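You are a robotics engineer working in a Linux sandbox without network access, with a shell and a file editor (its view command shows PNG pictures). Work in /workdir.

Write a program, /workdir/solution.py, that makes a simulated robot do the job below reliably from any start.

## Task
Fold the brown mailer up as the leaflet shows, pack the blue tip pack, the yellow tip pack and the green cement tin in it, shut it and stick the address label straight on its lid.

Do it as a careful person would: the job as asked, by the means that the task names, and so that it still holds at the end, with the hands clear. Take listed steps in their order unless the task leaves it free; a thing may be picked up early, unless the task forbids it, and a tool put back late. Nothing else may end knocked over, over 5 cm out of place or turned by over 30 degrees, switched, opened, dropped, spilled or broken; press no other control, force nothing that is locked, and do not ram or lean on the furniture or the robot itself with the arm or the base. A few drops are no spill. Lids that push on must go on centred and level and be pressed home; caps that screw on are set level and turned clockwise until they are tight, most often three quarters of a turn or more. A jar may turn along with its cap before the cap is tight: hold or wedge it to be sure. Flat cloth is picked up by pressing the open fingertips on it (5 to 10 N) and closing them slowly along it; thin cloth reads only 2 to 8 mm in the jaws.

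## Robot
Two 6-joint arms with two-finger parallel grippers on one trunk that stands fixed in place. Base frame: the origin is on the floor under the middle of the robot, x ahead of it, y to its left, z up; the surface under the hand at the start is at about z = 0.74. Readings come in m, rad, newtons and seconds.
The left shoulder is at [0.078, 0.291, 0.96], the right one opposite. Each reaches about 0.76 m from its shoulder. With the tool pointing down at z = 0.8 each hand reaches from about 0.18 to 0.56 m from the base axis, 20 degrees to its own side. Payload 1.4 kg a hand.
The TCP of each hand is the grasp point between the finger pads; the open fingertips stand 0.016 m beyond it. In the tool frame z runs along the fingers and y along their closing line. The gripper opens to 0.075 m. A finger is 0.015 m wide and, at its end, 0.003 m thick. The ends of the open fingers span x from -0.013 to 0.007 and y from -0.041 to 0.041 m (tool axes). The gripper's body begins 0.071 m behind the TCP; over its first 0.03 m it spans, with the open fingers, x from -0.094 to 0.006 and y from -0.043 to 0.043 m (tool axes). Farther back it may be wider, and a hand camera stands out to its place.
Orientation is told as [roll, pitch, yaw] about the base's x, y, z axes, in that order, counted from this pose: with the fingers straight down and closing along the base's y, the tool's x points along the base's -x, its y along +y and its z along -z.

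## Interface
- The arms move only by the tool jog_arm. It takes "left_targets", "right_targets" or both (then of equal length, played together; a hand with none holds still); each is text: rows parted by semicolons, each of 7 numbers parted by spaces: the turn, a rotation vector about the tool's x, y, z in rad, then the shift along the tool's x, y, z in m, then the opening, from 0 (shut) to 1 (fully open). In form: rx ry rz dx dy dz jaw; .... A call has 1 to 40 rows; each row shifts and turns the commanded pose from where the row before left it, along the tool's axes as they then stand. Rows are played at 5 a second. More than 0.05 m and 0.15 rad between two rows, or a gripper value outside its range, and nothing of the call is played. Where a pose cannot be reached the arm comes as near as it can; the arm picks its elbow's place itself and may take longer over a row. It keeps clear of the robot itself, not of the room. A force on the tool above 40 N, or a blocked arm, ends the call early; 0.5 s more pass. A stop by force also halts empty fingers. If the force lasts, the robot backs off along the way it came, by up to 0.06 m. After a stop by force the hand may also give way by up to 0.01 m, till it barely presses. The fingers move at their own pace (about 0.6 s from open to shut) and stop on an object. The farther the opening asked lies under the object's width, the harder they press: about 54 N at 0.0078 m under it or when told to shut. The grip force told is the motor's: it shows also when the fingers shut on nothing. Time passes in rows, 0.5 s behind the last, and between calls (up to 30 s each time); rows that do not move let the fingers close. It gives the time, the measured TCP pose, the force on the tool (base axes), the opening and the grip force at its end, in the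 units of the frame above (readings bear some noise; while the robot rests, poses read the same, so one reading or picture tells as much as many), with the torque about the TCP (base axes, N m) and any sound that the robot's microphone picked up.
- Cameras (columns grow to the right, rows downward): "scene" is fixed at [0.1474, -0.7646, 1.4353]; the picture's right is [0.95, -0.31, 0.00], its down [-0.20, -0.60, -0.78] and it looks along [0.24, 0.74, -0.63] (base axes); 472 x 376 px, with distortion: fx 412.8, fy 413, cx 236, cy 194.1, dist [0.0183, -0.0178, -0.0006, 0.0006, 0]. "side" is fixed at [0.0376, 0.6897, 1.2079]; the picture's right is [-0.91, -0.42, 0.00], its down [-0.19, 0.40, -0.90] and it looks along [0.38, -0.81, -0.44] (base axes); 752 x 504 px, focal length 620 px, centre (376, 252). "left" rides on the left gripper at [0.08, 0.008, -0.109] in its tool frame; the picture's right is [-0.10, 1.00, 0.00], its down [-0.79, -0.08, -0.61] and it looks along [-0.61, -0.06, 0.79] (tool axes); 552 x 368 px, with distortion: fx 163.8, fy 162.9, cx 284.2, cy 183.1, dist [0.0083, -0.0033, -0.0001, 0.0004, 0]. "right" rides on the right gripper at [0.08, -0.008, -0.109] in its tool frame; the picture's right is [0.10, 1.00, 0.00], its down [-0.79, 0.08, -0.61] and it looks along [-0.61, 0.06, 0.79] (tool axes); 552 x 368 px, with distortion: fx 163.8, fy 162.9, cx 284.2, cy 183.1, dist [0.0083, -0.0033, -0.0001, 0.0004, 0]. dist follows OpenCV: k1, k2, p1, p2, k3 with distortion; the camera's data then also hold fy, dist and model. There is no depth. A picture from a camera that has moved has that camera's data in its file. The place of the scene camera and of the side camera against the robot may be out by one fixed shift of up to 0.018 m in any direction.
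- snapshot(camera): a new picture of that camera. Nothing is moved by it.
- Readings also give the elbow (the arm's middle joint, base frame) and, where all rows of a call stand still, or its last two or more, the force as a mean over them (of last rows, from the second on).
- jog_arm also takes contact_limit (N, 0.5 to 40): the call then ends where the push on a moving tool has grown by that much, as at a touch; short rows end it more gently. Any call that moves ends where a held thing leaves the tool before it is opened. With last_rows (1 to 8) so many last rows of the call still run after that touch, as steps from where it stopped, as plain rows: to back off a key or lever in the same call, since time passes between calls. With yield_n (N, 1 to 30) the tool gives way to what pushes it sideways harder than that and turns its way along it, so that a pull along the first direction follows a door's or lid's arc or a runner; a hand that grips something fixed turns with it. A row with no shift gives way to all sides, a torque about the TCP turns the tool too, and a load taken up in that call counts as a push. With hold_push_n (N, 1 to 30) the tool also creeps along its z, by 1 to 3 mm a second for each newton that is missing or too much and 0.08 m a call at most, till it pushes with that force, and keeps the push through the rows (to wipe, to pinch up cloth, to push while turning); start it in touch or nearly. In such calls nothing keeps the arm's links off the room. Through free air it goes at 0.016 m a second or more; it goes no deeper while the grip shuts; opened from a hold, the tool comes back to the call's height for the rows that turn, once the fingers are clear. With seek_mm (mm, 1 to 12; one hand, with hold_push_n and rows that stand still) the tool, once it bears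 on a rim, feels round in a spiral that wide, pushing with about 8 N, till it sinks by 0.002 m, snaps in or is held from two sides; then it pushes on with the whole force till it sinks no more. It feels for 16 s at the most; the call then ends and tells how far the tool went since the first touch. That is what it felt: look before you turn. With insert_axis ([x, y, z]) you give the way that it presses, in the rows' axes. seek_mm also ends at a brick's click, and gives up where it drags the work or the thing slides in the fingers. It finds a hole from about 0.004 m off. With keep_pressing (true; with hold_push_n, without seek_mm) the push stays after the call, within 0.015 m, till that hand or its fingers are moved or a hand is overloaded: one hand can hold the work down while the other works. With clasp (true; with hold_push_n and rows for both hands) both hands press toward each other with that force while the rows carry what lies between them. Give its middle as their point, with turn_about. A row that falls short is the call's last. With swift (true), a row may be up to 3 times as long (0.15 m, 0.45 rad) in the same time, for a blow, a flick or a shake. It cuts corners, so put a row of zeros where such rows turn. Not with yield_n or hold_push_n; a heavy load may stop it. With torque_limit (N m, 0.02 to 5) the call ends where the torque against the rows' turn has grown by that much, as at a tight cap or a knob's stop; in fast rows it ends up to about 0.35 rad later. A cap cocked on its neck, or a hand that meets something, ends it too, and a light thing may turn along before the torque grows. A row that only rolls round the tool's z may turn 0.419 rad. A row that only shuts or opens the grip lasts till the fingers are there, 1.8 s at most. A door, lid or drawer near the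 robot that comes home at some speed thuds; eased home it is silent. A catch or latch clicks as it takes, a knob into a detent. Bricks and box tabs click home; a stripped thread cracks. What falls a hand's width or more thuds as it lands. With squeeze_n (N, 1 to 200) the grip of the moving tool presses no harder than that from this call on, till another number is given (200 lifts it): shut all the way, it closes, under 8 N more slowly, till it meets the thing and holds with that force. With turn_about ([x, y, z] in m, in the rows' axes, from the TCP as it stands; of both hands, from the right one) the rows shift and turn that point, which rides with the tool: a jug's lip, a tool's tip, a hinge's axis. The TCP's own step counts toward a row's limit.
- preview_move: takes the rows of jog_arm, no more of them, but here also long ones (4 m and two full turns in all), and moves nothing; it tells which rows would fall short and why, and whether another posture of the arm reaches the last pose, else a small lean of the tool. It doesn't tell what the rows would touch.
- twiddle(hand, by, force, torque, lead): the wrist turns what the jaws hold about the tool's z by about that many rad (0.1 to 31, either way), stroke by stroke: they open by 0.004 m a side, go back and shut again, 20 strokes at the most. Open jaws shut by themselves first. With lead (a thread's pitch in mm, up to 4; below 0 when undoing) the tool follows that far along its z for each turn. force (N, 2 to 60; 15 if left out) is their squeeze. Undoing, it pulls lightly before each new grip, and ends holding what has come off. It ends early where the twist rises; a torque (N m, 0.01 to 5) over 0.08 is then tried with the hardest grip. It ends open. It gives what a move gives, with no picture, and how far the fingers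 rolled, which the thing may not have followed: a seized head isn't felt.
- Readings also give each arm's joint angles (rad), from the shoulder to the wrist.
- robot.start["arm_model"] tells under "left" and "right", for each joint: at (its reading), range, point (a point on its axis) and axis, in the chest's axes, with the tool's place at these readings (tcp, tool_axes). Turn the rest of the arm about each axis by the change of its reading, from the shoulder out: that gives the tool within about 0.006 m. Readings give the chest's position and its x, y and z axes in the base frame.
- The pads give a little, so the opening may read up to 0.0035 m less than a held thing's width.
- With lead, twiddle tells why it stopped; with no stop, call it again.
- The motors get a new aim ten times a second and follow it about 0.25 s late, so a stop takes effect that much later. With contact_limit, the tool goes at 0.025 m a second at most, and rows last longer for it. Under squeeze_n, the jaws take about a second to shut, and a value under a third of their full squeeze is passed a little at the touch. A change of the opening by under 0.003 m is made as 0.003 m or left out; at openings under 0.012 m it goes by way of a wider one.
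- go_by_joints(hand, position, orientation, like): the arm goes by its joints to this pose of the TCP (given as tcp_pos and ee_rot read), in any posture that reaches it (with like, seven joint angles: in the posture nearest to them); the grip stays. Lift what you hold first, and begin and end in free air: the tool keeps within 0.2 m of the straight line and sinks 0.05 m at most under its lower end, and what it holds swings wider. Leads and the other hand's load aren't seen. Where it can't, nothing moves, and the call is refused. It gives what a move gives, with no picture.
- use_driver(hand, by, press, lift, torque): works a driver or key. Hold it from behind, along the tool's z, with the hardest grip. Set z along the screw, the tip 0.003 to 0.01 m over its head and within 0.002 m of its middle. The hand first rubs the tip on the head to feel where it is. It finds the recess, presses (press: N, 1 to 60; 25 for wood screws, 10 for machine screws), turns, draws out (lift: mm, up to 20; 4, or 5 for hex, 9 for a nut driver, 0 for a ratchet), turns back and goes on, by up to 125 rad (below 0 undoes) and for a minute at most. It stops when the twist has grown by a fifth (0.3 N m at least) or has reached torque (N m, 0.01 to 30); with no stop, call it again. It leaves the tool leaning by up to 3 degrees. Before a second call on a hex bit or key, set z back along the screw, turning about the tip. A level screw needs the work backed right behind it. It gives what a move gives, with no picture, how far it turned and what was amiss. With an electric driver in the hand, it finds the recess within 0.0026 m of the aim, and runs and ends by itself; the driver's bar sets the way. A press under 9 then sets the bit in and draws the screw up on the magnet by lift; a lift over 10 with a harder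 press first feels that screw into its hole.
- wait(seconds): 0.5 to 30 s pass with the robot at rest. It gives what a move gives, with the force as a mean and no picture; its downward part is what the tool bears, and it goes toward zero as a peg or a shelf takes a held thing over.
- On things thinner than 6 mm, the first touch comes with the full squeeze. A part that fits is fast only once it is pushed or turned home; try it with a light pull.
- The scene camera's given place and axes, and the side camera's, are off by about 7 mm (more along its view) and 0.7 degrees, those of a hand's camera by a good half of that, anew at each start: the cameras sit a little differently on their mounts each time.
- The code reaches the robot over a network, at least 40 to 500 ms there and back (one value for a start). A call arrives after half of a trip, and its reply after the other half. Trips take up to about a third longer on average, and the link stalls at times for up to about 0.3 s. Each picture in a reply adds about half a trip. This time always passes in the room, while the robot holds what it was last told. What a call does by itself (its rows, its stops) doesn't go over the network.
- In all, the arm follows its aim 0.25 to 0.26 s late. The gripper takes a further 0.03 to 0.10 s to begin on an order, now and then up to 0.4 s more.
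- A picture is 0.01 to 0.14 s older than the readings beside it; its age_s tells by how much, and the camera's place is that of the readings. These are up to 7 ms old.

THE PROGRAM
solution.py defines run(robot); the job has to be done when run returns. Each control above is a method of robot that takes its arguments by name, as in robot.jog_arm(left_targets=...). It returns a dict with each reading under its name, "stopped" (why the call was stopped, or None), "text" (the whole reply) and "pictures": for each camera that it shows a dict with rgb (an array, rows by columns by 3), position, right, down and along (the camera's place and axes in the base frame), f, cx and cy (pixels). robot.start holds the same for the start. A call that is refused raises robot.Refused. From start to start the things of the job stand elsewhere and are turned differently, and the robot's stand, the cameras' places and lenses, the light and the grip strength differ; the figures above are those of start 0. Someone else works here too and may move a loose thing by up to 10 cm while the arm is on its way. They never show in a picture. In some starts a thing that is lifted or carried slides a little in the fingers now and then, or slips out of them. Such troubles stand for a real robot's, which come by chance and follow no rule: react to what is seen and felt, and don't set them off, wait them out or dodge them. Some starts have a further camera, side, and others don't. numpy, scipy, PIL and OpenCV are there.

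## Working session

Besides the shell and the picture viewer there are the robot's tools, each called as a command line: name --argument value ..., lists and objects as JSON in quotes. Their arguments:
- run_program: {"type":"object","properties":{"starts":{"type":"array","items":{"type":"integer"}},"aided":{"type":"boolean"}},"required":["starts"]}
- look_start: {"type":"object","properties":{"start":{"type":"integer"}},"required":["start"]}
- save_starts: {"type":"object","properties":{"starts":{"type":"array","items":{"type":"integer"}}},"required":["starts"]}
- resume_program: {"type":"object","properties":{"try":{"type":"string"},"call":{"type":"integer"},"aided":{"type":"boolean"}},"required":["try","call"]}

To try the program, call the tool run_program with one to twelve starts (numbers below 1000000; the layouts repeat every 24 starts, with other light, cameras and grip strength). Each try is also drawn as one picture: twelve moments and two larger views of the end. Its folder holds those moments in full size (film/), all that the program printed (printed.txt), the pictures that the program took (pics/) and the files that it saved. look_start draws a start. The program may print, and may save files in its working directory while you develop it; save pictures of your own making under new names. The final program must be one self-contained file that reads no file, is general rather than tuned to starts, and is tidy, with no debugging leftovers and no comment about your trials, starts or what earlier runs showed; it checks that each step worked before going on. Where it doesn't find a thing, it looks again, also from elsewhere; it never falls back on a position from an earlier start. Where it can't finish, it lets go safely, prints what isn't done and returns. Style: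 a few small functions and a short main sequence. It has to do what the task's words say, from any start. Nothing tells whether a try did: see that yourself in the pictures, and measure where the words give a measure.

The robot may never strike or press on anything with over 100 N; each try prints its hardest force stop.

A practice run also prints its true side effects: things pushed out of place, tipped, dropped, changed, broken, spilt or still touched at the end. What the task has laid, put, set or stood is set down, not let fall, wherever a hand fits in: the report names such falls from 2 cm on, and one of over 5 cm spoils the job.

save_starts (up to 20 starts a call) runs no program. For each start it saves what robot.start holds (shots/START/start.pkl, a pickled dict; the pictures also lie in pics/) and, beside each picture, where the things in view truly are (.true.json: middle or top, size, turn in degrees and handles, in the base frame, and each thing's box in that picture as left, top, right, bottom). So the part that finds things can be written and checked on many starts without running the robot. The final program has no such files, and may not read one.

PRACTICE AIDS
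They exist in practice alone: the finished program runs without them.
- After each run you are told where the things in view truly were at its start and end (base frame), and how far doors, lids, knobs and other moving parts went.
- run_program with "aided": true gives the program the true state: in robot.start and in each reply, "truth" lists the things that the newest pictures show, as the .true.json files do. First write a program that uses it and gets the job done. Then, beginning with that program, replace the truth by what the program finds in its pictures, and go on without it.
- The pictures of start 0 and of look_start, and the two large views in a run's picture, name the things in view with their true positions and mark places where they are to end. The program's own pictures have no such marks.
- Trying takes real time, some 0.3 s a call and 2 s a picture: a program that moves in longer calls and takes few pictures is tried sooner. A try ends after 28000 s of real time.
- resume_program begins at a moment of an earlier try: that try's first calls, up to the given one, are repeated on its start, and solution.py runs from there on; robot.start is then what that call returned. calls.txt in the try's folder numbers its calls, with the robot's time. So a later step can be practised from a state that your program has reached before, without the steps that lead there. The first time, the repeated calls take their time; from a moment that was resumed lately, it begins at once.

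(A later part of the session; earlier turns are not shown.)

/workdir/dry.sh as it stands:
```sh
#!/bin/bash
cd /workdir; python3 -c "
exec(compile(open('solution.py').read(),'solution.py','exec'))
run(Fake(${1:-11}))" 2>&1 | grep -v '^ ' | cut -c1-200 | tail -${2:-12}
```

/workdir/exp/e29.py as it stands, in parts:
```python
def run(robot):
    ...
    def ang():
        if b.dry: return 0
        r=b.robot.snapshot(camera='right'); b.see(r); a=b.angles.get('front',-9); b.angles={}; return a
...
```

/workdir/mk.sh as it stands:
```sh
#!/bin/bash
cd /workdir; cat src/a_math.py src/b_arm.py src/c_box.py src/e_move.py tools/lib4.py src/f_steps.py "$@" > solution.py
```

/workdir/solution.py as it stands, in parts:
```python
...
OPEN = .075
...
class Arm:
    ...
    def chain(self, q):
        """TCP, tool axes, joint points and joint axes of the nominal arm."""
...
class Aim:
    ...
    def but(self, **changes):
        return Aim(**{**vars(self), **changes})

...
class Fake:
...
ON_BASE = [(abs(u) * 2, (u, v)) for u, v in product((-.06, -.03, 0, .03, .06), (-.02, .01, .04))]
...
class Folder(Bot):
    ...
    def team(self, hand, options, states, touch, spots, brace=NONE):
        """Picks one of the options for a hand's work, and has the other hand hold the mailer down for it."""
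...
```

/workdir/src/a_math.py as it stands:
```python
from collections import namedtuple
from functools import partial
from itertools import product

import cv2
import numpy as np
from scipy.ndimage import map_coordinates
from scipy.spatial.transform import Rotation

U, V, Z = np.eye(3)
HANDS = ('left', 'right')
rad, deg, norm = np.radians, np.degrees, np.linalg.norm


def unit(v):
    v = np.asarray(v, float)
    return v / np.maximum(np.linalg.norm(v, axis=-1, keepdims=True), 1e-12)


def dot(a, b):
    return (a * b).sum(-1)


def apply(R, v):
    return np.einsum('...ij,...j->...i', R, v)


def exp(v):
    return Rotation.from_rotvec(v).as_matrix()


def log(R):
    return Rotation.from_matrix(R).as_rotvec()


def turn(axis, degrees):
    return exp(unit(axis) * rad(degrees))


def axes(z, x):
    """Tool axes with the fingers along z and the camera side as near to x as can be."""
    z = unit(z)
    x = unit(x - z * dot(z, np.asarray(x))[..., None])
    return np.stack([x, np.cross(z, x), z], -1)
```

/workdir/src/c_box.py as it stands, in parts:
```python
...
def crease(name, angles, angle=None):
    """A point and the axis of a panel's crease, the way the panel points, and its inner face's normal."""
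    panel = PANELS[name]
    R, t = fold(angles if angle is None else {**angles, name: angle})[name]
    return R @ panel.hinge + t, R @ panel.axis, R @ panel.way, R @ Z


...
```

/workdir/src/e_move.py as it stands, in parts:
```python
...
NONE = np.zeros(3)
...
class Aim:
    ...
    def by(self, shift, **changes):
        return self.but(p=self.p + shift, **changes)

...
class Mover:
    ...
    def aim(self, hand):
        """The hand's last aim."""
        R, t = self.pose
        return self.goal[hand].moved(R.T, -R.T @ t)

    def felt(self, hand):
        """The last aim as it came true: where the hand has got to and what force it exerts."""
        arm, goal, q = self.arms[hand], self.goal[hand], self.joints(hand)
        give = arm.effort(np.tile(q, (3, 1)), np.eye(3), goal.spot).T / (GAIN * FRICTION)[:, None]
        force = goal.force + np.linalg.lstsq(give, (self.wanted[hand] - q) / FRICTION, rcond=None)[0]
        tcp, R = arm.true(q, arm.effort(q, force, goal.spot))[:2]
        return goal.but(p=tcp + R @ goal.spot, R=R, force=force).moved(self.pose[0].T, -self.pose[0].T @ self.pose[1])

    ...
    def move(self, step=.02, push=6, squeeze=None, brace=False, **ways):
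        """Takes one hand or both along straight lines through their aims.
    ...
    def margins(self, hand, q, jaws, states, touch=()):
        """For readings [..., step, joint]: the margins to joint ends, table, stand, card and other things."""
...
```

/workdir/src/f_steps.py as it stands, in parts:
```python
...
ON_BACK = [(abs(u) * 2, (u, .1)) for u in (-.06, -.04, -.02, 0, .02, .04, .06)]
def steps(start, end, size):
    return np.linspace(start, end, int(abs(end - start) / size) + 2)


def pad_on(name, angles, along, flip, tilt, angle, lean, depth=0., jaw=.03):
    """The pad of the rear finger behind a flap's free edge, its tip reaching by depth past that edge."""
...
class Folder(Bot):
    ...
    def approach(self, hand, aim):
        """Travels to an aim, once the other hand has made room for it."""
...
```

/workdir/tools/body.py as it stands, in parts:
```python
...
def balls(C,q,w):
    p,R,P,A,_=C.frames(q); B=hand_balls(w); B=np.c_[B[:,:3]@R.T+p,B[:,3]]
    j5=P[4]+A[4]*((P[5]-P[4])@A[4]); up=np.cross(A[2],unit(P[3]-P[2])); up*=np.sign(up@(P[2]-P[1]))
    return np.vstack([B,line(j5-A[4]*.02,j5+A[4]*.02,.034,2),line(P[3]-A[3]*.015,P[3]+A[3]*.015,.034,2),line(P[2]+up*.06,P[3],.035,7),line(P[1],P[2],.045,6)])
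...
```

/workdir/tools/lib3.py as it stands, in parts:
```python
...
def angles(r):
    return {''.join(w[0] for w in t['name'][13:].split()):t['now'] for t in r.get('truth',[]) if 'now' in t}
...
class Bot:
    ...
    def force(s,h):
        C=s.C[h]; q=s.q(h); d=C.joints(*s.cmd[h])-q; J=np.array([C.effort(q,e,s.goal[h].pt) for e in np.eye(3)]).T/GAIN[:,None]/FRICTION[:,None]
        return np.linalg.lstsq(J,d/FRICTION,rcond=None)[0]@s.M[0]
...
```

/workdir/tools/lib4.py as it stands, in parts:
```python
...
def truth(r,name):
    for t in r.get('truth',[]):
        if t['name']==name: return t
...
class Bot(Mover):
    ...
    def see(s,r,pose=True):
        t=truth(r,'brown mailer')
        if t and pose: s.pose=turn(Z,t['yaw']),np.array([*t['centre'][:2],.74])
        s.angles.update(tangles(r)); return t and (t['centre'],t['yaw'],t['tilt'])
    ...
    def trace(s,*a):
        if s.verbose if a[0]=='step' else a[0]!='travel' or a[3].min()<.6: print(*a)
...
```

```bash
cd /workdir && cat src/e_move.py
```

```text
# ---------------------------------------------------------------- moving

NONE = np.zeros(3)
DOWN = np.diag([-1., 1, -1])
HEEL, TOE = TIP + .006 * U, TIP - .006 * U
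OTHER = {'left': 'right', 'right': 'left'}
FINGERS = np.flatnonzero(HAND[:, 2] > -.045)
TIPS = np.flatnonzero(HAND[:, 2] > -.01)
Option = namedtuple('Option', 'index grade cost true told margins')


class Failed(Exception):
    """A step did not work out."""


class Aim:
    """Where a point of a hand is to be in the mailer's frame, and the force it is to exert there.
    With finger -1 or 1, the point rides on that finger."""

    def __init__(self, p, R, jaw=0., force=NONE, point=TIP, finger=0):
        self.p, self.R, self.jaw, self.force = np.array(p, float), R, jaw, np.array(force, float)
        self.point, self.finger = point, finger

    @property
    def spot(self):
        return self.point + V * self.finger * self.jaw / 2

    @property
    def tcp(self):
        return self.p - self.R @ self.spot

    def but(self, **changes):
        return Aim(**{**vars(self), **changes})

    def by(self, shift, **changes):
        return self.but(p=self.p + shift, **changes)

    def on(self, point, finger=0):
        """The same pose, told by another point of the hand."""
        same = self.but(point=point, finger=finger)
        return same.by(self.tcp - same.tcp)

    def moved(self, R, t):
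        return self.but(p=R @ self.p + t, R=R @ self.R, force=R @ self.force)

    def turned(self, point, axis, degrees):
        R = turn(axis, degrees)
        return self.moved(R, point - R @ point)

    def toward(self, end, step, push):
        """Aims on the straight way to another one, at most a step and a change of force apart."""
        start = self.on(end.point, end.finger)
        spin = log(start.R.T @ end.R)
        n = int(max(norm(end.p - start.p) / step, norm(spin) / .1, norm(end.force - start.force) / push,
                    abs(end.jaw - start.jaw) / .02) - 1e-6) + 1
        return [Aim(start.p + (end.p - start.p) * k, start.R @ exp(spin * k), start.jaw + (end.jaw - start.jaw) * k,
                    start.force + (end.force - start.force) * k, end.point, end.finger) for k in np.arange(1, n + 1) / n]


def graded(margins, ample):
    """A score for margins: the worst one counts most, and none counts beyond what is ample."""
    share = np.minimum(margins / ample, 1)
    return share.min(-1) + .1 * share.mean(-1)


class Mover:
    """Drives the soft arms. It needs arms, pose (the mailer's frame), angles and obstacles."""
    AMPLE = np.array([.2, .01, .01, .01, .02])

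    def __init__(self, robot):
        self.robot, self.last = robot, robot.start
        self.command, self.goal, self.wanted, self.jaws = {}, {}, {}, {}

    def joints(self, hand):
        return np.array(self.last[hand + '_joint angles'])[JOINTS]

    def resume(self):
        """Takes the commands up from where the hands are."""
        for hand in HANDS:
            R = Rotation.from_euler('xyz', self.last[hand + '_ee_rot']).as_matrix() @ DOWN
            self.command[hand] = np.array(self.last[hand + '_tcp_pos']), R
            self.wanted[hand] = self.joints(hand)
            jaw = self.goal[hand].jaw if hand in self.goal else OPEN
            self.goal[hand] = Aim(*self.arms[hand].true(self.joints(hand))[:2], jaw, point=NONE)

    def aim(self, hand):
        """The hand's last aim."""
        R, t = self.pose
        return self.goal[hand].moved(R.T, -R.T @ t)

    def felt(self, hand):
        """The last aim as it came true: where the hand has got to and what force it exerts."""
        arm, goal, q = self.arms[hand], self.goal[hand], self.joints(hand)
        give = arm.effort(np.tile(q, (3, 1)), np.eye(3), goal.spot).T / (GAIN * FRICTION)[:, None]
        force = goal.force + np.linalg.lstsq(give, (self.wanted[hand] - q) / FRICTION, rcond=None)[0]
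        tcp, R = arm.true(q, arm.effort(q, force, goal.spot))[:2]
        return goal.but(p=tcp + R @ goal.spot, R=R, force=force).moved(self.pose[0].T, -self.pose[0].T @ self.pose[1])

    def solve(self, hand, aims):
        """Readings and joint torques for aims."""
        R, t = self.pose
        tcp, axes_, force, spot = (np.array([getattr(a, k) for a in aims]) for k in ('tcp', 'R', 'force', 'spot'))
        q, effort = self.arms[hand].readings(tcp @ R.T + t, R @ axes_, force @ R.T, spot)
        return q, effort * bearable(effort)[:, None]

    def holding(self, hand):
        return self.goal[hand].force[2] < -12

    def move(self, step=.02, push=6, squeeze=None, brace=False, **ways):
        """Takes one hand or both along straight lines through their aims.
        With brace, the hand that holds the mailer down pushes back as hard as the other one pushes."""
        paths, plans = {}, {}
        for hand, way in ways.items():
            paths[hand] = aims = [self.aim(hand)]
            for end in way if isinstance(way, list) else [way]:
                aims += aims[-1].toward(end, step, push)
            if brace and self.holding(OTHER[hand]):
                hold = self.aim(OTHER[hand])
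                paths[OTHER[hand]] = [hold.but(force=[*-.8 * a.force[:2], hold.force[2]]) for a in aims]
        for hand, aims in paths.items():
            q, effort = self.solve(hand, aims)
            if self.arms[hand].slack(q[1:]).min() < -.04:
                raise Failed(f'the {hand} hand cannot reach')
            rub, commands = np.zeros(6), []
            for change, command in zip(np.diff(q, axis=0), (q + effort / GAIN)[1:]):
                rub = np.where(abs(change) > 5e-4 if hand in ways else False, np.sign(change) * FRICTION, rub)
                commands.append(command + rub)
            plans[hand] = commands, [a.jaw for a in aims[1:]], q[-1], aims[-1]
        self.play(plans, **{'squeeze_n': squeeze} if squeeze else {})

    def play(self, plans, **limits):
        """Sends joint commands as rows of the tool's poses."""
        rows = {}
        for hand, (commands, jaws, self.wanted[hand], end) in plans.items():
            arm, (p0, R0), rows[hand] = self.arms[hand], self.command[hand], []
            commands = np.clip(commands, np.maximum(arm.low + .005, [-9, -9, CRANK + .05, -9, -9, -9]), arm.high - .005)
            for p, R, jaw in zip(*arm.chain(commands)[:2], jaws):
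                spin = log(R0.T @ R)
                n = int(max(norm(p - p0) / .048, norm(spin) / .145)) + 1
                rows[hand] += [[*spin / n, *(R0 @ exp(spin * k / n)).T @ (p - p0) / n, min(jaw / OPEN, 1)] for k in range(n)]
                p0, R0 = p, R
            self.command[hand], self.goal[hand] = (p0, R0), end.moved(*self.pose)
        count = max(map(len, rows.values()))
        for first in range(0, count, 40):
            padded = {hand: (r + [[0] * 6 + r[-1][6:]] * count)[first:min(first + 40, count)] for hand, r in rows.items()}
            self.last = self.robot.jog_arm(**{hand + '_targets': ';'.join(' '.join(f'{x:.6f}' for x in row) for row in r)
                                              for hand, r in padded.items()}, **limits)
            if self.last['stopped'] or 'out of reach' in self.last['text']:
                self.resume()
                raise Failed(f'a move was cut short: {self.last["stopped"] or "out of reach"}')

    def follow(self, hand, at, marks, limit=10):
        """Tracks the aims at(mark) of a fold, and learns on the way how hard the card resists."""
        ahead = lambda m: unit(at(m + .5).p - at(m - .5).p)
        along, across = 0, NONE
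        for before, mark in zip(marks, marks[1:]):
            self.move(**{hand: [at(m).but(force=at(m).force + along * ahead(m) + across) for m in ((before + mark) / 2, mark)]},
                      brace=True)
            extra = self.felt(hand).force - at(mark).force
            self.trace('step', round(mark), self.tell(hand))
            if norm(extra) > limit:
                raise Failed('the card is jammed')
            along = extra @ ahead(mark)
            across = .5 * (extra - along * ahead(mark))

    # ---- finding room for the hands

    def margins(self, hand, q, jaws, states, touch=()):
        """For readings [..., step, joint]: the margins to joint ends, table, stand, card and other things."""
        R, t = self.pose
        centres, radii = self.arms[hand].balls(q, jaws)
        local, n = (centres - t) @ R, len(HAND)
        card = np.full(q.shape[:-1], 1.)
        for k, state in enumerate(states):
            step = k if len(states) > 1 else slice(None)
            for name, gaps in card_gaps(local[..., step, :, :], radii, {**self.angles, **state}).items():
                card[..., step] = np.minimum(card[..., step], np.delete(gaps, FINGERS if name in touch else [], -1).min(-1))
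        return np.stack([self.arms[hand].slack(q), np.delete(centres[..., 2] - radii, TIPS, -1).min(-1) - TABLE,
                         (np.maximum(centres[..., :n, 0] - .17, centres[..., :n, 2] - .85) - radii[:n]).min(-1),
                         card, gap_between((centres, radii), self.obstacles)], -1)

    def rank(self, hand, options, states, touch=(), keep=12):
        """The best of some options, each a cost and a list of aims: score, aims, true and commanded spheres."""
        arm, (costs, ways) = self.arms[hand], zip(*options)
        q, effort = (x.reshape(len(ways), -1, 6) for x in self.solve(hand, [a for way in ways for a in way]))
        able = np.flatnonzero(np.minimum(arm.slack(q), arm.slack(q + effort / GAIN) + .1).min(1) > 0)
        if not len(able):
            raise Failed(f'the {hand} hand cannot reach')
        jaws = np.array([[a.jaw for a in way] for way in ways])
        steps = np.arange(max(len(states), q.shape[1])) % q.shape[1]
        margins = self.margins(hand, q[able][:, steps], jaws[able][:, steps], states, touch).min(1)
        grades, costs = graded(margins, self.AMPLE), np.array(costs)[able]
        return [Option(k, grades[i], costs[i], arm.balls(q[k], jaws[k]), arm.balls((q + effort / GAIN)[k], OPEN), margins[i])
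                for i in np.argsort(costs - grades)[:keep] for k in [able[i]]]

    def pair(self, first, second):
        """The indices of the two ranked options, one for each hand, that go best together."""
        def score(a, b):
            gap = min(gap_between(a.true, b.true).min(), gap_between(a.told, b.told).min())
            return min(a.grade, b.grade, 1.1 * (gap - .01) / .02) + .1 * (a.grade + b.grade) - a.cost - b.cost
        a, b = max(product(first, second), key=lambda both: score(*both))
        self.margin = a.margins, b.margins, gap_between(a.true, b.true).min().round(3), gap_between(a.told, b.told).min().round(3)
        return a.index, b.index

    def travel(self, hand, aim):
        """Takes a hand through free air to an aim, by the joints and around what is in the way."""
        arm, other = self.arms[hand], OTHER[hand]
        start, end = self.wanted[hand], self.solve(hand, [aim.but(force=NONE)])[0][0]
        if arm.slack(end) < -.02:
            raise Failed(f'the {hand} hand cannot reach')
        blocked = [self.arms[other].balls(q, OPEN) for q in (self.joints(other), self.arms[other].joints(*self.command[other]))]
        random, share = np.random.default_rng(0), np.linspace(0, 1, 7)[:, None]
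        for count, spread in (1, 0), (40, .3), (150, .6):
            vias = start + (end - start) * np.array([[.3], [.7]]) + spread * np.array([.6, .7, .7, 1, 1, 1]) * (
                random.normal(size=(count, 1, 6)) + .4 * random.normal(size=(count, 2, 6)))
            nodes = np.concatenate([np.tile(start, (count, 1, 1)), vias, np.tile(end, (count, 1, 1))], 1)
            q = (nodes[:, :-1, None] + np.diff(nodes, axis=1)[:, :, None] * share).reshape(count, -1, 6)
            balls = arm.balls(q, OPEN)
            gap = np.minimum(*(gap_between(balls, b) for b in blocked)) - .01
            low = (balls[0][..., 2] - balls[1]).min(-1) - TABLE
            margins = np.dstack([self.margins(hand, q, aim.jaw, [{}]), gap, low])
            ample = np.array([.1, .03, .02, .03, .04, .03, .035])
            share_of_ends = margins / np.clip(np.minimum(margins[0, 0], margins[0, -1]), ample / 8, ample)
            share_of_ends[..., 0] = np.where(margins[..., 0] > min(0, margins[0, 0, 0]), 1, share_of_ends[..., 0])
            score = np.minimum(share_of_ends.min((1, 2)), .9) - .03 * abs(np.diff(nodes, axis=1)).max(2).sum(1)
            best = score.argmax()
            if share_of_ends[best].min() > .8:
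                break
        self.trace('travel', hand, count, share_of_ends[best].min(0), margins[best].min(0))
        commands = [q for a, b in zip(nodes[best], nodes[best, 1:]) for q in np.linspace(a, b, int(abs(b - a).max() / .11) + 2)[1:]]
        self.play({hand: (commands, [aim.jaw] * len(commands), end, aim.but(force=NONE))})
```

```bash
cd /workdir && cat tools/lib4.py src/f_steps.py exp/e29.py exp/e26.py
```

```text
import os, pickle, time, itertools
np.set_printoptions(precision=3,suppress=True,linewidth=200)
def notes(r):
    return ' // '.join(l for l in r['text'].split('\n') if l and not l.startswith(('t:','left_','right_','chest','left joints','right joints','stops so far')))
def truth(r,name):
    for t in r.get('truth',[]):
        if t['name']==name: return t
def pname(n):
    n=n[13:]
    return {'front wall':'front','back wall':'back'}.get(n) or n.replace(' wall top',' top').replace(' wall','').replace('lid wing','wing').replace('tuck flap','tuck').replace('lid tuck','tuck')
def tangles(r): return {pname(t['name']):t['now'] for t in r.get('truth',[]) if 'now' in t}
def short(n): return ''.join(w[0] for w in n.split())
def mm(v): return np.round(np.array(v)*1e3).astype(int).tolist()
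class Count:
    def __init__(s,r,n): s.r=r; s.n=n; s.start=r.start; s.Refused=getattr(r,'Refused',Exception)
    def __getattr__(s,name):
        def f(**k):
            s.n+=1; r=getattr(s.r,name)(**k)
            if name!='snapshot' and notes(r): print('NOTE',s.n,notes(r)[:160])
            return r
        return f
class Bot(Mover):
    verbose=False
    def __init__(s,robot,start,ck=None):
        cal=pickle.load(open('/workdir/ck/cal.pkl','rb')); s.start=start; s.dry=isinstance(robot,Fake)
        Mover.__init__(s,Count(robot,0)); s.angles={}; s.obstacles=np.array([[0,0,9.]]),np.array([0.])
        if ck: s.am,s.command,goal,s.wanted,s.robot.n,s.pose,s.angles=pickle.load(open('/workdir/ck/'+ck+'.pkl','rb')); s.goal={h:Aim(**g) for h,g in goal.items()}
        else: s.am=robot.start['arm_model']
        s.arms={h:Arm(s.am[h],np.array([0,0,.96]),cal[start,h][:12]) for h in HANDS}
        if not ck: s.resume(); s.see(robot.start)
    def joints(s,h): return s.wanted[h] if s.dry and h in s.wanted else Mover.joints(s,h)
    def see(s,r,pose=True):
        t=truth(r,'brown mailer')
        if t and pose: s.pose=turn(Z,t['yaw']),np.array([*t['centre'][:2],.74])
        s.angles.update(tangles(r)); return t and (t['centre'],t['yaw'],t['tilt'])
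    def look(s,*cams,pose=True,tag=''):
        if s.dry: return
        a={}; m=None
        for c in cams:
            r=s.robot.snapshot(camera=c); m=s.see(r,pose) or m; a.update(tangles(r))
            os.makedirs('views',exist_ok=True)
            pickle.dump(dict(cam=c,pic=r['pictures'][c],truth=r.get('truth'),q={h:s.joints(h) for h in HANDS},felt={h:vars(s.felt(h)) for h in HANDS},pose=s.pose,angles=dict(s.angles),width={h:s.last[h+'_width'] for h in HANDS},start=s.start),open('views/%03d.pkl'%s.robot.n,'wb'))
        print(tag,' '.join('%s=%g'%(short(k),v) for k,v in sorted(a.items()) if abs(v)>1),m)
    def tell(s,h):
        f=s.felt(h); return '%s %s d%s F%s'%(h[0],mm(f.p),mm(f.p-s.aim(h).p),f.force.round(1).tolist())
    def trace(s,*a):
        if s.verbose if a[0]=='step' else a[0]!='travel' or a[3].min()<.6: print(*a)
    def follow(s,hand,at,angles,*a,**k):
        try: Mover.follow(s,hand,at,angles,*a,**k)
        finally: print(' follow',round(angles[-1]),s.tell(hand))
    def save(s,name):
        pickle.dump((s.am,s.command,{h:vars(g) for h,g in s.goal.items()},s.wanted,s.robot.n,s.pose,s.angles),open('/workdir/ck/'+name+('_dry' if s.dry else '')+'.pkl','wb')); print('CK',name,s.robot.n)
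def guard(f):
    def g(robot):
        try: f(robot)
        except Failed as e: print('FAILED',e)
    return g
class Fake:
    "dry run: no physics"
    def __init__(s,start):
        import json,glob
        s.start=pickle.load(open(f'/workdir/shots/{start}/start.pkl','rb')); s.start['truth']=[t for f in glob.glob(f'/workdir/shots/{start}/pics/*.true.json') for t in json.load(open(f))['things']]; s.start.update(text='',stopped=None)
    def __getattr__(s,n): return lambda **k:s.start


# ---------------------------------------------------------------- folding

ON_BASE = [(abs(u) * 2, (u, v)) for u, v in product((-.06, -.03, 0, .03, .06), (-.02, .01, .04))]
ON_BACK = [(abs(u) * 2, (u, .1)) for u in (-.06, -.04, -.02, 0, .02, .04, .06)]


def steps(start, end, size):
    return np.linspace(start, end, int(abs(end - start) / size) + 2)


def pad_on(name, angles, along, flip, tilt, angle, lean, depth=0., jaw=.03):
    """The pad of the rear finger behind a flap's free edge, its tip reaching by depth past that edge."""
    hinge, axis, way, up = crease(name, angles, 0)
    out, face = crease(name, angles, angle)[2:]
    leaning = turn(-axis, lean)
    R = leaning @ turn(way, tilt) @ axes(-up, axis * flip)
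    corner = TIP - .006 * U * np.sign(np.round(R[:, 0] @ leaning @ up, 3))
    down = -leaning @ up if face @ leaning @ up > 0 else -out
    edge = hinge + axis * along + out * PANELS[name].reach() - face * CARD / 2
    return Aim(edge + depth * down, R, jaw, point=corner, finger=np.sign(R[:, 1] @ way))


def pinch_on(name, point, inward, flip, slant, angles):
    """Shut fingertips at a point of a panel, given on the flat blank; they point inward, turned by slant."""
    R, t = fold(angles)[name]
    return Aim(R @ [*point, CARD / 2] + t, R @ turn(Z, slant) @ axes(inward, np.cross(Z, inward) * flip), point=TIP * .5)


class Folder(Bot):
    def stands(self, hand, spots, brace):
        """Ways for a hand to press the mailer down with both fingertips, each as hard as the soft arm may."""
        arm, (R, t) = self.arms[hand], self.pose
        costs, aims = [], []
        for (cost, spot), tilt, swing, flip in product(spots, (12, 28, 42), range(-120, 121, 30), (0, 180)):
            out = turn(Z, swing) @ unit(((t - arm.foot) @ R + [*spot, 0]) * [1, 1, 0])
            hand_axes = axes(out * np.sin(rad(tilt)) - Z * np.cos(rad(tilt)), -out) @ turn(Z, flip)
            costs.append(cost)
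            aims.append(Aim([*spot, CARD], hand_axes, .03, brace - 25 * Z, TOE if flip else HEEL))
        q = self.solve(hand, aims)[0]
        forces = np.maximum(25 * np.minimum(*(bearable(arm.effort(q, R @ f - 25 * Z)) for f in (NONE, 1.3 * brace))), 13)
        return [(cost + (25 - f) / 40, [aim.but(force=brace - f * Z)]) for cost, aim, f in zip(costs, aims, forces)]

    def leave(self, hand, height=.05):
        """Takes a pressing hand off the mailer."""
        if self.holding(hand):
            slack = self.aim(hand).but(force=NONE)
            self.move(**{hand: [slack, slack.by(Z * height)]})

    def park(self, hand):
        """Puts a hand up on its own side."""
        self.leave(hand)
        R, t = self.pose
        home = Aim([.3, .3 * self.arms[hand].side, .98], axes(U * .3 - Z, -U), self.goal[hand].jaw)
        self.travel(hand, home.moved(R.T, -R.T @ t))

    def approach(self, hand, aim):
        """Travels to an aim, once the other hand has made room for it."""
        other = OTHER[hand]
        there = self.arms[hand].balls(self.solve(hand, [aim])[0][0], aim.jaw)
        busy = self.holding(other) or self.goal[other].jaw == 0
        if not busy and gap_between(there, self.arms[other].balls(self.joints(other), OPEN)) < .04:
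            self.park(other)
        self.leave(hand)
        self.travel(hand, aim)

    def team(self, hand, options, states, touch, spots, brace=NONE):
        """Picks one of the options for a hand's work, and has the other hand hold the mailer down for it."""
        other = OTHER[hand]
        work = self.rank(hand, options, states, touch, keep=40)
        stands = self.stands(other, spots, brace)
        held = self.aim(other).but(force=brace + self.aim(other).force * Z)
        if self.holding(other):
            stands += [(cost - .25, [held]) for cost, spot in spots if norm(held.p[:2] - spot) < .015]
        choice, stand = self.pair(work, self.rank(other, stands, states, keep=60))
        stand = stands[stand][1][0]
        self.trace('team', hand, mm(stand.p), round(stand.force[2]), stand.R[:, 2].round(1), self.margin[0][:4], self.margin[1][:4], *self.margin[2:])
        if stand is not held:
            self.approach(other, stand.by(Z * .05, force=NONE))
            self.move(**{other: [stand.but(force=NONE), stand.but(force=stand.force * Z)]})
        return choice

    def pads(self, name, alongs, fuss=1):
        """Places along a flap's edge and turns of the hand, with their costs."""
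        return [(cost + fuss * abs(tilt) / 300, partial(pad_on, name, dict(self.angles), along, flip, tilt))
                for (cost, along), flip, tilt in product(alongs, (1, -1), (0, -12, 12, -24, 24, -36, 36))]

    def pry(self, hand, name, alongs, spots, angle=45):
        """Lifts a flap off the table by the friction of a pad on its edge, until its crease takes a set."""
        def at(pad, a):
            way, face = crease(name, self.angles, a)[2:]
            return pad(a, 12 - .7 * a, jaw=.04).by(face * .0005, force=-6 * way + 2 * face * min(1, a / 14))
        pads, out = self.pads(name, alongs, 6), crease(name, self.angles, 0)[2]
        pad = pads[self.team(hand, [(cost, [at(pad, 0), at(pad, angle)]) for cost, pad in pads],
                             [{name: 0}, {name: angle}], [name, 'front'], spots, 4 * out)][1]
        self.trace('pry', name, pad.args[2:])
        start = pad(0, 12, jaw=.04)
        self.approach(hand, start.by(out * .01 + Z * .03))
        self.move(**{hand: [start.by(out * .006 + Z * .004), start.by(out * .005, force=-3 * Z)]}, step=.01, push=1.5)
        floor = Z * self.felt(hand).p[2]
        ramp = (.004, 1, 1.5), (.002, 2, 1), (0, 3, 1), (0, 4, 1.2), (0, 4, 3), (0, 6, 3)
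        self.move(**{hand: [start.by(floor + out * d, force=-push * out - down * Z) for d, push, down in ramp]}, push=1, brace=True)
        self.move(**{hand: [at(pad, a).by(floor) for a in steps(0, angle, 3)]}, push=1.5, brace=True)
        self.trace('pried', self.tell(hand))
        end = self.aim(hand).but(force=NONE)
        self.move(**{hand: [end.by(out * .008), end.by(out * .03 + Z * .015)]}, brace=True)
        self.look(hand, pose=name != 'base')

    def get_behind(self, hand, at, start, out):
        behind = at(start).by(out * .02)
        self.approach(hand, behind.by(Z * .04))
        self.move(**{hand: [behind, at(start)]}, step=.01)

    def sweeping(self, pad, a):
        return pad(a, np.interp(a, [15, 60, 120, 165], [25, 20, 5, 3]), .013)

    def overbend(self, hand, name, alongs, spots, angle=176):
        """Pushes a flap that stands off the table over onto its neighbour, and lets it come back upright."""
        start, out = self.angles[name], crease(name, self.angles, 0)[2]
        pads, marks = self.pads(name, alongs), np.linspace(start, angle, 6)
        at = partial(self.sweeping, pads[self.team(hand, [(cost, [self.sweeping(pad, a) for a in marks]) for cost, pad in pads],
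                                                   [{name: a} for a in marks], [name], spots, 3 * out)][1])
        self.trace('overbend', name, at.args[0].args[2:])
        self.get_behind(hand, at, start, out)
        self.follow(hand, at, [*steps(start, angle, 14), angle]); self.look(hand, pose=False)
        self.move(**{hand: [at(a) for a in steps(angle, 78, 10)]}, brace=True)
        self.move(**{hand: at(78).by(out * .005 + Z * .04)})
        self.angles[name] = 88

    def bend_front(self, hand):
        """Tips the base up about the back crease, pinches the front wall and sets the base down again behind it."""
        start, top = self.angles['base'], 52
        state = lambda k: {'base': top * (1 - k / 100), 'front': .8 * k}

        def under(pad, a):
            return pad(a, np.interp(a, [10, top], [20, 90 - top]), np.interp(a, [0, 6, top], [-.002, .017, .02]))

        def lowered(pad, k):
            (R0, t0), (R, t) = fold(state(0))['front'], fold(state(k))['front']
            return under(pad, top).but(jaw=CARD).on(TIP).but(jaw=0).moved(R @ R0.T, t - R @ R0.T @ t0)
        pads = self.pads('base', [(abs(u) * 2, u) for u in (-.07, -.05, -.03, .03, .05, .07)])
        options = [(cost, [under(pad, start), under(pad, top), lowered(pad, 50), lowered(pad, 100)]) for cost, pad in pads]
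        pad = pads[self.team(hand, options, [{'base': start}, state(0), state(50), state(100)], ['front'], ON_BACK, -2 * V)][1]
        self.trace('bend', pad.args[2:])
        self.get_behind(hand, partial(under, pad), start, -V)
        self.follow(hand, partial(under, pad), steps(start, top, 10))
        self.move(**{hand: self.aim(hand).but(jaw=0)}, squeeze=200)
        self.trace('pinch', self.last[hand + '_width']); self.look(hand, pose=False)
        self.follow(hand, partial(lowered, pad), steps(0, 100, 15)); self.look(hand, pose=False)
        end = lowered(pad, 100).but(jaw=.05)
        self.move(**{hand: [end, end.by(Z * .04)]}, brace=True)
        self.angles.update(base=0, front=38)


def run(robot):
    b=Folder(robot,11); name='front'; h='right'; out=-V; b.trace=lambda *a:0
    pads=b.pads(name,[(0,-.05)],9); b.team(h,[(c,[p(0,l,jaw=.04).but(force=6*V) for l in(-12,24)]) for c,p in pads],[{}],[name],ON_BASE,4*out)
    def ang():
        if b.dry: return 0
        r=b.robot.snapshot(camera='right'); b.see(r); a=b.angles.get('front',-9); b.angles={}; return a
    for lean,tilt,push,seat in [(12,0,6,3),(3,0,6,3),(-4,0,6,3),(-10,0,6,3),(22,0,6,3),(12,0,6,10),(3,0,6,10),(-4,0,6,10),(12,-15,6,3),(3,-15,6,3),(-4,-15,6,3),(3,10,6,3),(3,0,4,3),(12,0,6,3)]:
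        pad=partial(pad_on,name,{},-.05,-1,tilt); start=pad(0,lean,jaw=.04)
        def at(a):
            way,face=crease(name,{},a)[2:]; return pad(a,lean-.7*a,jaw=.04).by(floor,force=-push*way+.25*face*a)
        try:
            b.move(right=[b.aim(h).but(force=NONE).by(Z*.01),start.by(out*.01+Z*.02),start.by(out*.006+Z*.004),start.by(out*.005,force=-3*Z)],step=.012,push=1.5)
            floor=Z*b.felt(h).p[2]
            ramp=(.004,1,1.5),(.002,2,1),(0,2.5,1),(0,2.5,seat),(0,push,seat)
            b.move(right=[start.by(floor+out*d,force=-p*out-dn*Z) for d,p,dn in ramp],push=1,brace=True)
            f=b.felt(h); s='floor %.1f seat v%.1f z%.1f'%(floor[2]*1e3,f.p[1]*1e3,f.p[2]*1e3); a0=0
            for a in 4,8,10,12,14:
                b.move(right=[at(x) for x in steps(a0,a,2)],push=1.5,brace=True); a0=a; f=b.felt(h)
                if norm(f.force)<2: s+=' SLIP %d'%a; break
                if a in(4,8,14): t=ang(); s+=' | %.1f off %.1f F%.1f/%.1f'%(t,(f.p[2]-.0715*np.sin(rad(t)))*1e3,*f.force[1:])
            else: b.move(right=[at(8),at(2),start.by(out*.006+Z*.002)],push=1.5,brace=True)
            print(lean,tilt,push,seat,s)
        except Failed as e: print(lean,tilt,e); break


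@guard
def run(robot):
    b=Folder(robot,11); b.verbose=True
    def D(n,a):
        if b.dry: b.angles[n]=a
    al=[(abs(u)*2,u) for u in(-.07,-.05,-.03,.03,.05,.07)]
    b.pry('right','base',al,ON_BACK,36); b.look('side','left',pose=False); b.angles['base']=b.angles.get('back',9); b.angles['back']=0; b.save('a')
    def look(*c,**k): Bot.look(b,*c,**k); b.angles['back']=0
    b.look=look
    b.bend_front('right'); del b.look; b.angles['back']=20; b.leave('left',.06); b.look('right','scene'); b.save('b'); b.verbose=False
    b.overbend('right','front',al,ON_BASE); b.look('right','scene','side'); b.save('c')
```

```bash
cd /workdir && python3 - <<'E'
s=open('exp/e29.py').read()
s=s.replace("    def ang():","    b.approach(h,pad_on(name,{},-.05,-1,0,0,12,jaw=.04).by(out*.01+Z*.03))\n    def ang():")
open('exp/e29.py','w').write(s)
E
./mk.sh exp/e29.py && ./dry.sh 11 5
```

```text
3 -15 6 3 floor -0.0 seat v-127.8 z-0.0 | 0.0 off 5.0 F6.1/0.6 | 0.0 off 9.9 F6.2/1.1 | 0.0 off 17.3 F6.7/1.9
-4 -15 6 3 floor -0.0 seat v-127.9 z-0.0 | 0.0 off 5.0 F6.1/0.6 | 0.0 off 9.9 F6.2/1.1 | 0.0 off 17.3 F6.7/1.9
3 10 6 3 floor 0.0 seat v-127.8 z0.0 | 0.0 off 5.0 F6.1/0.6 | 0.0 off 10.0 F6.2/1.1 | 0.0 off 17.4 F6.7/1.9
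3 0 4 3 floor 0.0 seat v-127.8 z0.0 | 0.0 off 5.0 F4.1/0.7 | 0.0 off 10.0 F4.2/1.4 | 0.0 off 17.4 F4.7/2.4
12 0 6 3 floor 0.0 seat v-127.8 z-0.0 | 0.0 off 5.0 F6.1/0.6 | 0.0 off 10.0 F6.2/1.1 | 0.0 off 17.3 F6.7/1.9
```

run_program --starts '[11]' --aided true

```text
start 11: the program crashed; ended at 10 s after 3 calls; force stops 0; side effects: parcel is still touched; picture: runs/051_start11/film.png
truly, at the start (base frame, m): brown mailer middle [0.421, -0.001, 0.741], turned -98.0 degrees; blue tip pack middle [0.369, 0.274, 0.749], turned -116.0 degrees; brown mailer inside top [0.425, -0.001, 0.743], turned -98.0 degrees; yellow tip pack middle [0.551, 0.285, 0.749], turned 166.0 degrees; green cement tin middle [0.632, 0.184, 0.748], turned 66.0 degrees; address label middle [0.54, -0.367, 0.815], turned -99.0 degrees; brown mailer right front ear middle [0.313, -0.107, 0.741], turned to -0.0 degrees (shut 90.0, open 0.0); brown mailer right outer wall middle [0.402, -0.135, 0.741], turned to -0.0 degrees (shut 90.0, open 0.0); brown mailer right wall top middle [0.396, -0.174, 0.741], turned to 0.0 degrees (shut 90.0, open 0.0); brown mailer right inner wall middle [0.391, -0.213, 0.741], turned to 0.0 degrees (shut 90.0, open 0.0); brown mailer front wall middle [0.329, 0.012, 0.741], turned to -0.0 degrees (shut 90.0, open 0.0); brown mailer right back ear middle [0.495, -0.133, 0.741], turned to 0.0 degrees (shut 90.0, open 0.0); brown mailer back wall middle [0.513, -0.014, 0.741], turned to -0.0 degrees (shut 90.0, open 0.0); brown mailer left front ear middle [0.347, 0.131, 0.741], turned to -0.0 degrees (shut 90.0, open 0.0); brown mailer right lid wing middle [0.587, -0.139, 0.741], turned to 0.0 degrees (shut 90.0, open 0.0); brown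 mailer left outer wall middle [0.439, 0.133, 0.741], turned to -0.0 degrees (shut 90.0, open 0.0)
truly, at the end (base frame, m): brown mailer middle [0.421, -0.001, 0.741], turned -98.0 degrees; blue tip pack middle [0.369, 0.274, 0.749], turned -116.0 degrees; brown mailer inside top [0.425, -0.001, 0.743], turned -98.0 degrees; yellow tip pack middle [0.551, 0.285, 0.749], turned 166.0 degrees; green cement tin middle [0.632, 0.184, 0.748], turned 66.0 degrees; address label middle [0.54, -0.367, 0.815], turned -99.0 degrees; brown mailer back wall middle [0.513, -0.014, 0.741], turned to 0.0 degrees (shut 90.0, open 0.0); brown mailer front wall middle [0.329, 0.012, 0.741], turned to 0.0 degrees (shut 90.0, open 0.0); brown mailer left outer wall middle [0.439, 0.133, 0.741], turned to 0.0 degrees (shut 90.0, open 0.0); brown mailer left back ear middle [0.528, 0.105, 0.741], turned to 0.0 degrees (shut 90.0, open 0.0); brown mailer left front ear middle [0.347, 0.131, 0.741], turned to 0.0 degrees (shut 90.0, open 0.0); brown mailer left wall top middle [0.445, 0.172, 0.741], turned to -0.0 degrees (shut 90.0, open 0.0); brown mailer right outer wall middle [0.402, -0.135, 0.741], turned to 0.0 degrees (shut 90.0, open 0.0); brown mailer right back ear middle [0.495, -0.133, 0.741], turned to 0.0 degrees (shut 90.0, open 0.0); brown mailer right front ear middle [0.313, -0.107, 0.742], turned to -0.0 degrees (shut 90.0, open 0.0); brown mailer lid middle [0.603, -0.026, 0.741], turned to -0.0 degrees (shut 90.0, open 0.0)
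truly, parts that move: brown mailer right front ear turns from 90 (shut) to 0 (open) degrees: -0 at the start, -0 to -0 on the way, -0 at the end; brown mailer right outer wall turns from 90 (shut) to 0 (open) degrees: -0 at the start, -0 to -0 on the way, 0 at the end; brown mailer right wall top turns from 90 (shut) to 0 (open) degrees: 0 at the start, 0 to 0 on the way, 0 at the end; brown mailer right inner wall turns from 90 (shut) to 0 (open) degrees: 0 at the start, 0 to 0 on the way, 0 at the end; brown mailer front wall turns from 90 (shut) to 0 (open) degrees: -0 at the start, -0 to -0 on the way, 0 at the end; brown mailer right back ear turns from 90 (shut) to 0 (open) degrees: 0 at the start, 0 to 0 on the way, 0 at the end; brown mailer back wall turns from 90 (shut) to 0 (open) degrees: -0 at the start, -0 to -0 on the way, 0 at the end; brown mailer left front ear turns from 90 (shut) to 0 (open) degrees: -0 at the start, -0 to -0 on the way, 0 at the end
NOTE 3 right hand out of reach, approached as far as the arm can: row 8 (row 8: the arm would meet the robot's body; short by 0.013 m and 0.07 rad)
Traceback (most recent call last):
  File "solution.py", line 711, in run
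    b.approach(h,pad_on(name,{},-.05,-1,0,0,12,jaw=.04).by(out*.01+Z*.03))
    ~~~~~~~~~~^^^^^^^^^^^^^^^^^^^^^^^^^^^^^^^^^^^^^^^^^^^^^^^^^^^^^^^^^^^^
  File "solution.py", line 618, in approach
    self.travel(hand, aim)
    ~~~~~~~~~~~^^^^^^^^^^^
  File "solution.py", line 487, in travel
    self.play({hand: (commands, [aim.jaw] * len(commands), end, aim.but(force=NONE))})
    ~~~~~~~~~^^^^^^^^^^^^^^^^^^^^^^^^^^^^^^^^^^^^^^^^^^^^^^^^^^^^^^^^^^^^^^^^^^^^^^^^^
  File "solution.py", line 406, in play
    raise Failed(f'a move was cut short: {self.last["stopped"] or "out of reach"}')
<run_path>.Failed: a move was cut short: out of reach
```

```bash
cd /workdir && cat runs/051_start11/calls.txt | cut -c1-200 | head; cat > /tmp/t.py <<'E'
exec(compile(open('solution.py').read(),'solution.py','exec'))
b=Folder(Fake(11),11); name='front'; h='right'; out=-V
b.trace=print
pads=b.pads(name,[(0,-.05)],9); k=b.team(h,[(c,[p(0,l,jaw=.04).but(force=6*V) for l in(-12,24)]) for c,p in pads],[{}],[name],ON_BASE,4*out)
print(pads[k][1].args[2:])
old=b.play
def play(plans,**k):
    for h,(c,j,w,e) in plans.items():
        for q in c: 
            p,R,pts,_=b.arms[h].chain(q); cs,r=b.arms[h].balls(q,OPEN); i=(cs[:,0]-r).argmin(); print(q.round(2),p,R[:,2],cs[i],r[i])
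    old(plans,**k)
b.play=play
b.approach(h,pad_on(name,{},-.05,-1,0,0,12,jaw=.04).by(out*.01+Z*.03))
E
python3 /tmp/t.py; cat tools/body.py | head -40
```

```text
1 4.2 s jog_arm
2 6.4 s jog_arm
3 9.8 s jog_arm
team right [-30, 10, 3] -25 [ 0.1 -0.2 -1. ] [0.442 0.015 0.029 1.   ] [0.427 0.019 0.189 1.   ] 0.013 0.024
travel left 1 [  1.      2.482   6.465  33.333 192.657   1.79    1.53 ] [0.237 0.074 0.129 1.    7.706 0.054 0.054]
(-0.05, -1, -36)
travel right 150 [  1.      0.387  -2.074  33.333 192.203  -2.674  -0.416] [ 0.175  0.012 -0.041  1.     7.688 -0.01  -0.011]
[0.55 0.36 1.68 1.28 1.51 0.45] [ 0.28  -0.13   0.919] [-0.186 -0.044 -0.982] [ 0.102 -0.277  1.019] 0.045
[0.56 0.44 1.77 1.29 1.44 0.35] [ 0.246 -0.141  0.893] [-0.367 -0.082 -0.926] [ 0.105 -0.274  1.017] 0.045
[0.57 0.52 1.86 1.31 1.38 0.25] [ 0.211 -0.155  0.874] [-0.534 -0.114 -0.838] [ 0.109 -0.272  1.015] 0.045
[0.57 0.6  1.95 1.33 1.31 0.15] [ 0.175 -0.168  0.864] [-0.681 -0.136 -0.719] [ 0.113 -0.269  1.012] 0.045
[0.58 0.68 2.03 1.34 1.25 0.05] [ 0.141 -0.182  0.861] [-0.803 -0.145 -0.578] [ 0.116 -0.266  1.009] 0.045
[ 0.58  0.76  2.12  1.36  1.18 -0.05] [ 0.11  -0.195  0.865] [-0.896 -0.138 -0.421] [ 0.119 -0.264  1.006] 0.045
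[ 0.64  0.75  2.08  1.26  1.21 -0.09] [ 0.122 -0.186  0.84 ] [-0.826 -0.172 -0.536] [ 0.117 -0.261  1.006] 0.045
[ 0.69  0.75  2.05  1.17  1.24 -0.13] [ 0.136 -0.174  0.817] [-0.742 -0.189 -0.643] [ 0.115 -0.259  1.006] 0.045
[ 0.74  0.74  2.01  1.07  1.27 -0.16] [ 0.153 -0.157  0.796] [-0.647 -0.187 -0.739] [ 0.112 -0.256  1.006] 0.045
[ 0.79  0.74  1.97  0.98  1.3  -0.2 ] [ 0.17  -0.136  0.779] [-0.545 -0.167 -0.822] [ 0.109 -0.254  1.007] 0.045
[ 0.85  0.73  1.94  0.88  1.32 -0.24] [ 0.188 -0.109  0.765] [-0.439 -0.127 -0.889] [ 0.107 -0.252  1.007] 0.045
[ 0.9   0.73  1.9   0.79  1.35 -0.28] [ 0.205 -0.079  0.755] [-0.333 -0.07  -0.94 ] [ 0.104 -0.25   1.007] 0.045
[ 0.92  0.69  1.89  0.73  1.44 -0.32] [ 0.226 -0.068  0.758] [-0.206 -0.063 -0.977] [ 0.102 -0.251  1.008] 0.045
[ 0.95  0.65  1.89  0.68  1.54 -0.37] [ 0.248 -0.055  0.765] [-0.075 -0.045 -0.996] [ 0.099 -0.251  1.01 ] 0.045
[ 0.97  0.62  1.88  0.63  1.63 -0.42] [ 0.27  -0.041  0.776] [ 0.056 -0.02  -0.998] [ 0.097 -0.252  1.011] 0.045
[ 1.    0.58  1.87  0.58  1.72 -0.47] [ 0.29  -0.026  0.79 ] [ 0.184  0.011 -0.983] [ 0.095 -0.253  1.013] 0.045
def line(a,b,r,n): return [(*p,r) for p in np.linspace(a,b,n)]
def hand_balls(w):
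    B=[]
    for sg in(1,-1):
        y=lambda t:sg*(w/2+t)
        B+=[(0,y(.002),.011,.005),(-.006,y(.003),0,.009),(-.004,y(.005),-.018,.010),(-.024,y(.005),-.018,.010)]+line((-.008,y(.009),-.038),(-.052,y(.009),-.040),.013,3)+line((-.009,y(.015),-.058),(-.08,y(.015),-.058),.015,4)
    for y in(-.03,0,.03): B+=line((-.012,y,-.078),(-.076,y,-.078),.018,3)
    B+=line((-.044,0,-.105),(-.044,0,-.15),.03,3)+line((0,0,-.125),(.055,0,-.125),.01,4)+[(.085,0,-.117,.02)]
    return np.array(B)
def balls(C,q,w):
    p,R,P,A,_=C.frames(q); B=hand_balls(w); B=np.c_[B[:,:3]@R.T+p,B[:,3]]
    j5=P[4]+A[4]*((P[5]-P[4])@A[4]); up=np.cross(A[2],unit(P[3]-P[2])); up*=np.sign(up@(P[2]-P[1]))
    return np.vstack([B,line(j5-A[4]*.02,j5+A[4]*.02,.034,2),line(P[3]-A[3]*.015,P[3]+A[3]*.015,.034,2),line(P[2]+up*.06,P[3],.035,7),line(P[1],P[2],.045,6)])
def gap(a,b): return np.linalg.norm(a[:,None,:3]-b[None,:,:3],axis=2)-a[:,None,3]-b[None,:,3]
```

```bash
cd /workdir && python3 - <<'E'
s=open('src/e_move.py').read()
old=s[s.index("            ample = np.array([.1, .03, .02"):s.index("        commands = [q for a, b in zip(nodes[best]")]
new='''            ample = np.array([.1, .03, .02, .03, .04, .03, .035])
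            need = np.minimum(np.minimum(margins[0, 0], margins[0, -1]), ample * [0, 1, 1, 1, 1, 1, 1])
            lack = np.maximum((need - margins) / np.maximum(need, ample / 3), .1).max(1)
            best = (lack.max(1) + .03 * abs(np.diff(nodes, axis=1)).max(2).sum(1)).argmin()
            if lack[best].max() < .2:
                break
        self.trace('travel', hand, count, lack[best], margins[best].min(0))
'''
s=s.replace(old,new); open('src/e_move.py','w').write(s)
s=open('tools/lib4.py').read()
s=s.replace("a[3].min()<.6","a[3].max()>.4"); open('tools/lib4.py','w').write(s)
s=open('exp/e29.py').read()
s=s.replace("pads=b.pads(name,[(0,-.05)],9); b.team(h,[(c,[p(0,l,jaw=.04).but(force=6*V) for l in(-12,24)]) for c,p in pads],[{}],[name],ON_BASE,4*out)",
"b.team(h,[(0,[pad_on(name,{},-.06,-1,0,0,l,jaw=.04).but(force=6*V) for l in(-12,24)])],[{}],[name],ON_BASE,4*out)").replace("; b.trace=lambda *a:0","").replace("-.05,-1","-.06,-1")
s=s.replace("def run(robot):","@guard\ndef run(robot):")
open('exp/e29.py','w').write(s)
E
./mk.sh exp/e29.py && ./dry.sh 11 25 | head -5
```

```text
team right [-30, 10, 3] -25 [ 0.1 -0.2 -1. ] [0.739 0.017 0.037 1.   ] [0.427 0.019 0.189 1.   ] -0.023 -0.026
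12 0 6 3 floor 0.0 seat v-127.8 z-0.0 | 0.0 off 5.0 F6.1/0.6 | 0.0 off 10.0 F6.2/1.1 | 0.0 off 17.3 F6.7/1.9
3 0 6 3 floor 0.0 seat v-127.8 z0.0 | 0.0 off 5.0 F6.1/0.6 | 0.0 off 10.0 F6.2/1.1 | 0.0 off 17.4 F6.7/1.9
-4 0 6 3 floor 0.0 seat v-127.9 z0.1 | 0.0 off 5.0 F6.1/0.6 | 0.0 off 10.0 F6.2/1.1 | 0.0 off 17.4 F6.7/1.9
-10 0 6 3 floor 0.0 seat v-127.9 z0.1 | 0.0 off 5.1 F6.1/0.6 | 0.0 off 10.0 F6.2/1.1 | 0.0 off 17.4 F6.7/1.9
```

```bash
cd /workdir && cat > exp/e29.py <<'E'


@guard
def run(robot):
    b=Folder(robot,11); name='base'; h='right'; out=-V
    b.team(h,[(0,[pad_on(name,{},-.05,-1,0,0,l,jaw=.04).but(force=6*V) for l in(-18,24)])],[{}],[name],ON_BACK,4*out)
    b.approach(h,pad_on(name,{},-.05,-1,0,0,12,jaw=.04).by(out*.01+Z*.03))
    def ang():
        if b.dry: return 0,0
        r=b.robot.snapshot(camera='right'); b.see(r,False); t=truth(r,'brown mailer'); a=b.angles.get('back',t['tilt'] if t else -9),b.angles.get('front',-9); b.angles={}; return a
    for lean,tilt,push,seat in [(12,0,6,3),(3,0,6,3),(-4,0,6,3),(-10,0,6,3),(22,0,6,3),(12,0,6,10),(3,0,6,10),(-4,0,6,10),(12,-15,6,3),(3,-15,6,3),(3,10,6,3),(3,0,4,3),(12,0,6,3)]:
        pad=partial(pad_on,name,{},-.05,-1,tilt); start=pad(0,lean,jaw=.04)
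        def at(a):
            way,face=crease(name,{},a)[2:]; return pad(a,lean-.7*a,jaw=.04).by(floor,force=-push*way+2*face*min(1,a/14))
        try:
            b.move(right=[b.aim(h).but(force=NONE).by(Z*.01),start.by(out*.01+Z*.02),start.by(out*.006+Z*.004),start.by(out*.005,force=-3*Z)],step=.012,push=1.5)
            floor=Z*b.felt(h).p[2]
            ramp=(.004,1,1.5),(.002,2,1),(0,2.5,1),(0,2.5,seat),(0,push,seat)
            b.move(right=[start.by(floor+out*d,force=-p*out-dn*Z) for d,p,dn in ramp],push=1,brace=True)
            f=b.felt(h); s='floor %.1f seat v%.1f z%.1f'%(floor[2]*1e3,f.p[1]*1e3,f.p[2]*1e3); a0=0
            for a in 3,7,12:
                b.move(right=[at(x) for x in steps(a0,a,1.5)],push=1.5,brace=True); a0=a; f=b.felt(h)
                if norm(f.force)<2: s+=' SLIP %d'%a; break
                r,t=ang(); s+=' | %.1f+%.1f off %.1f F%.1f/%.1f'%(r,t,(f.p[2]-.1126*np.sin(rad(r))-.0715*np.sin(rad(r+t)))*1e3,*f.force[1:])
            else: b.move(right=[at(7),at(1),start.by(out*.006+Z*.002)],push=1.5,brace=True)
            print(lean,tilt,push,seat,s)
        except Failed as e: print(lean,tilt,e); break
E
./mk.sh exp/e29.py && ./dry.sh 11 25 | head -4
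```

```text
team right [-60, 100, 3] -21 [ 0.4 -0.2 -0.9] [0.614 0.011 0.038 1.   ] [0.184 0.023 0.295 1.   ] 0.027 -0.004
FAILED the left hand cannot reach
```

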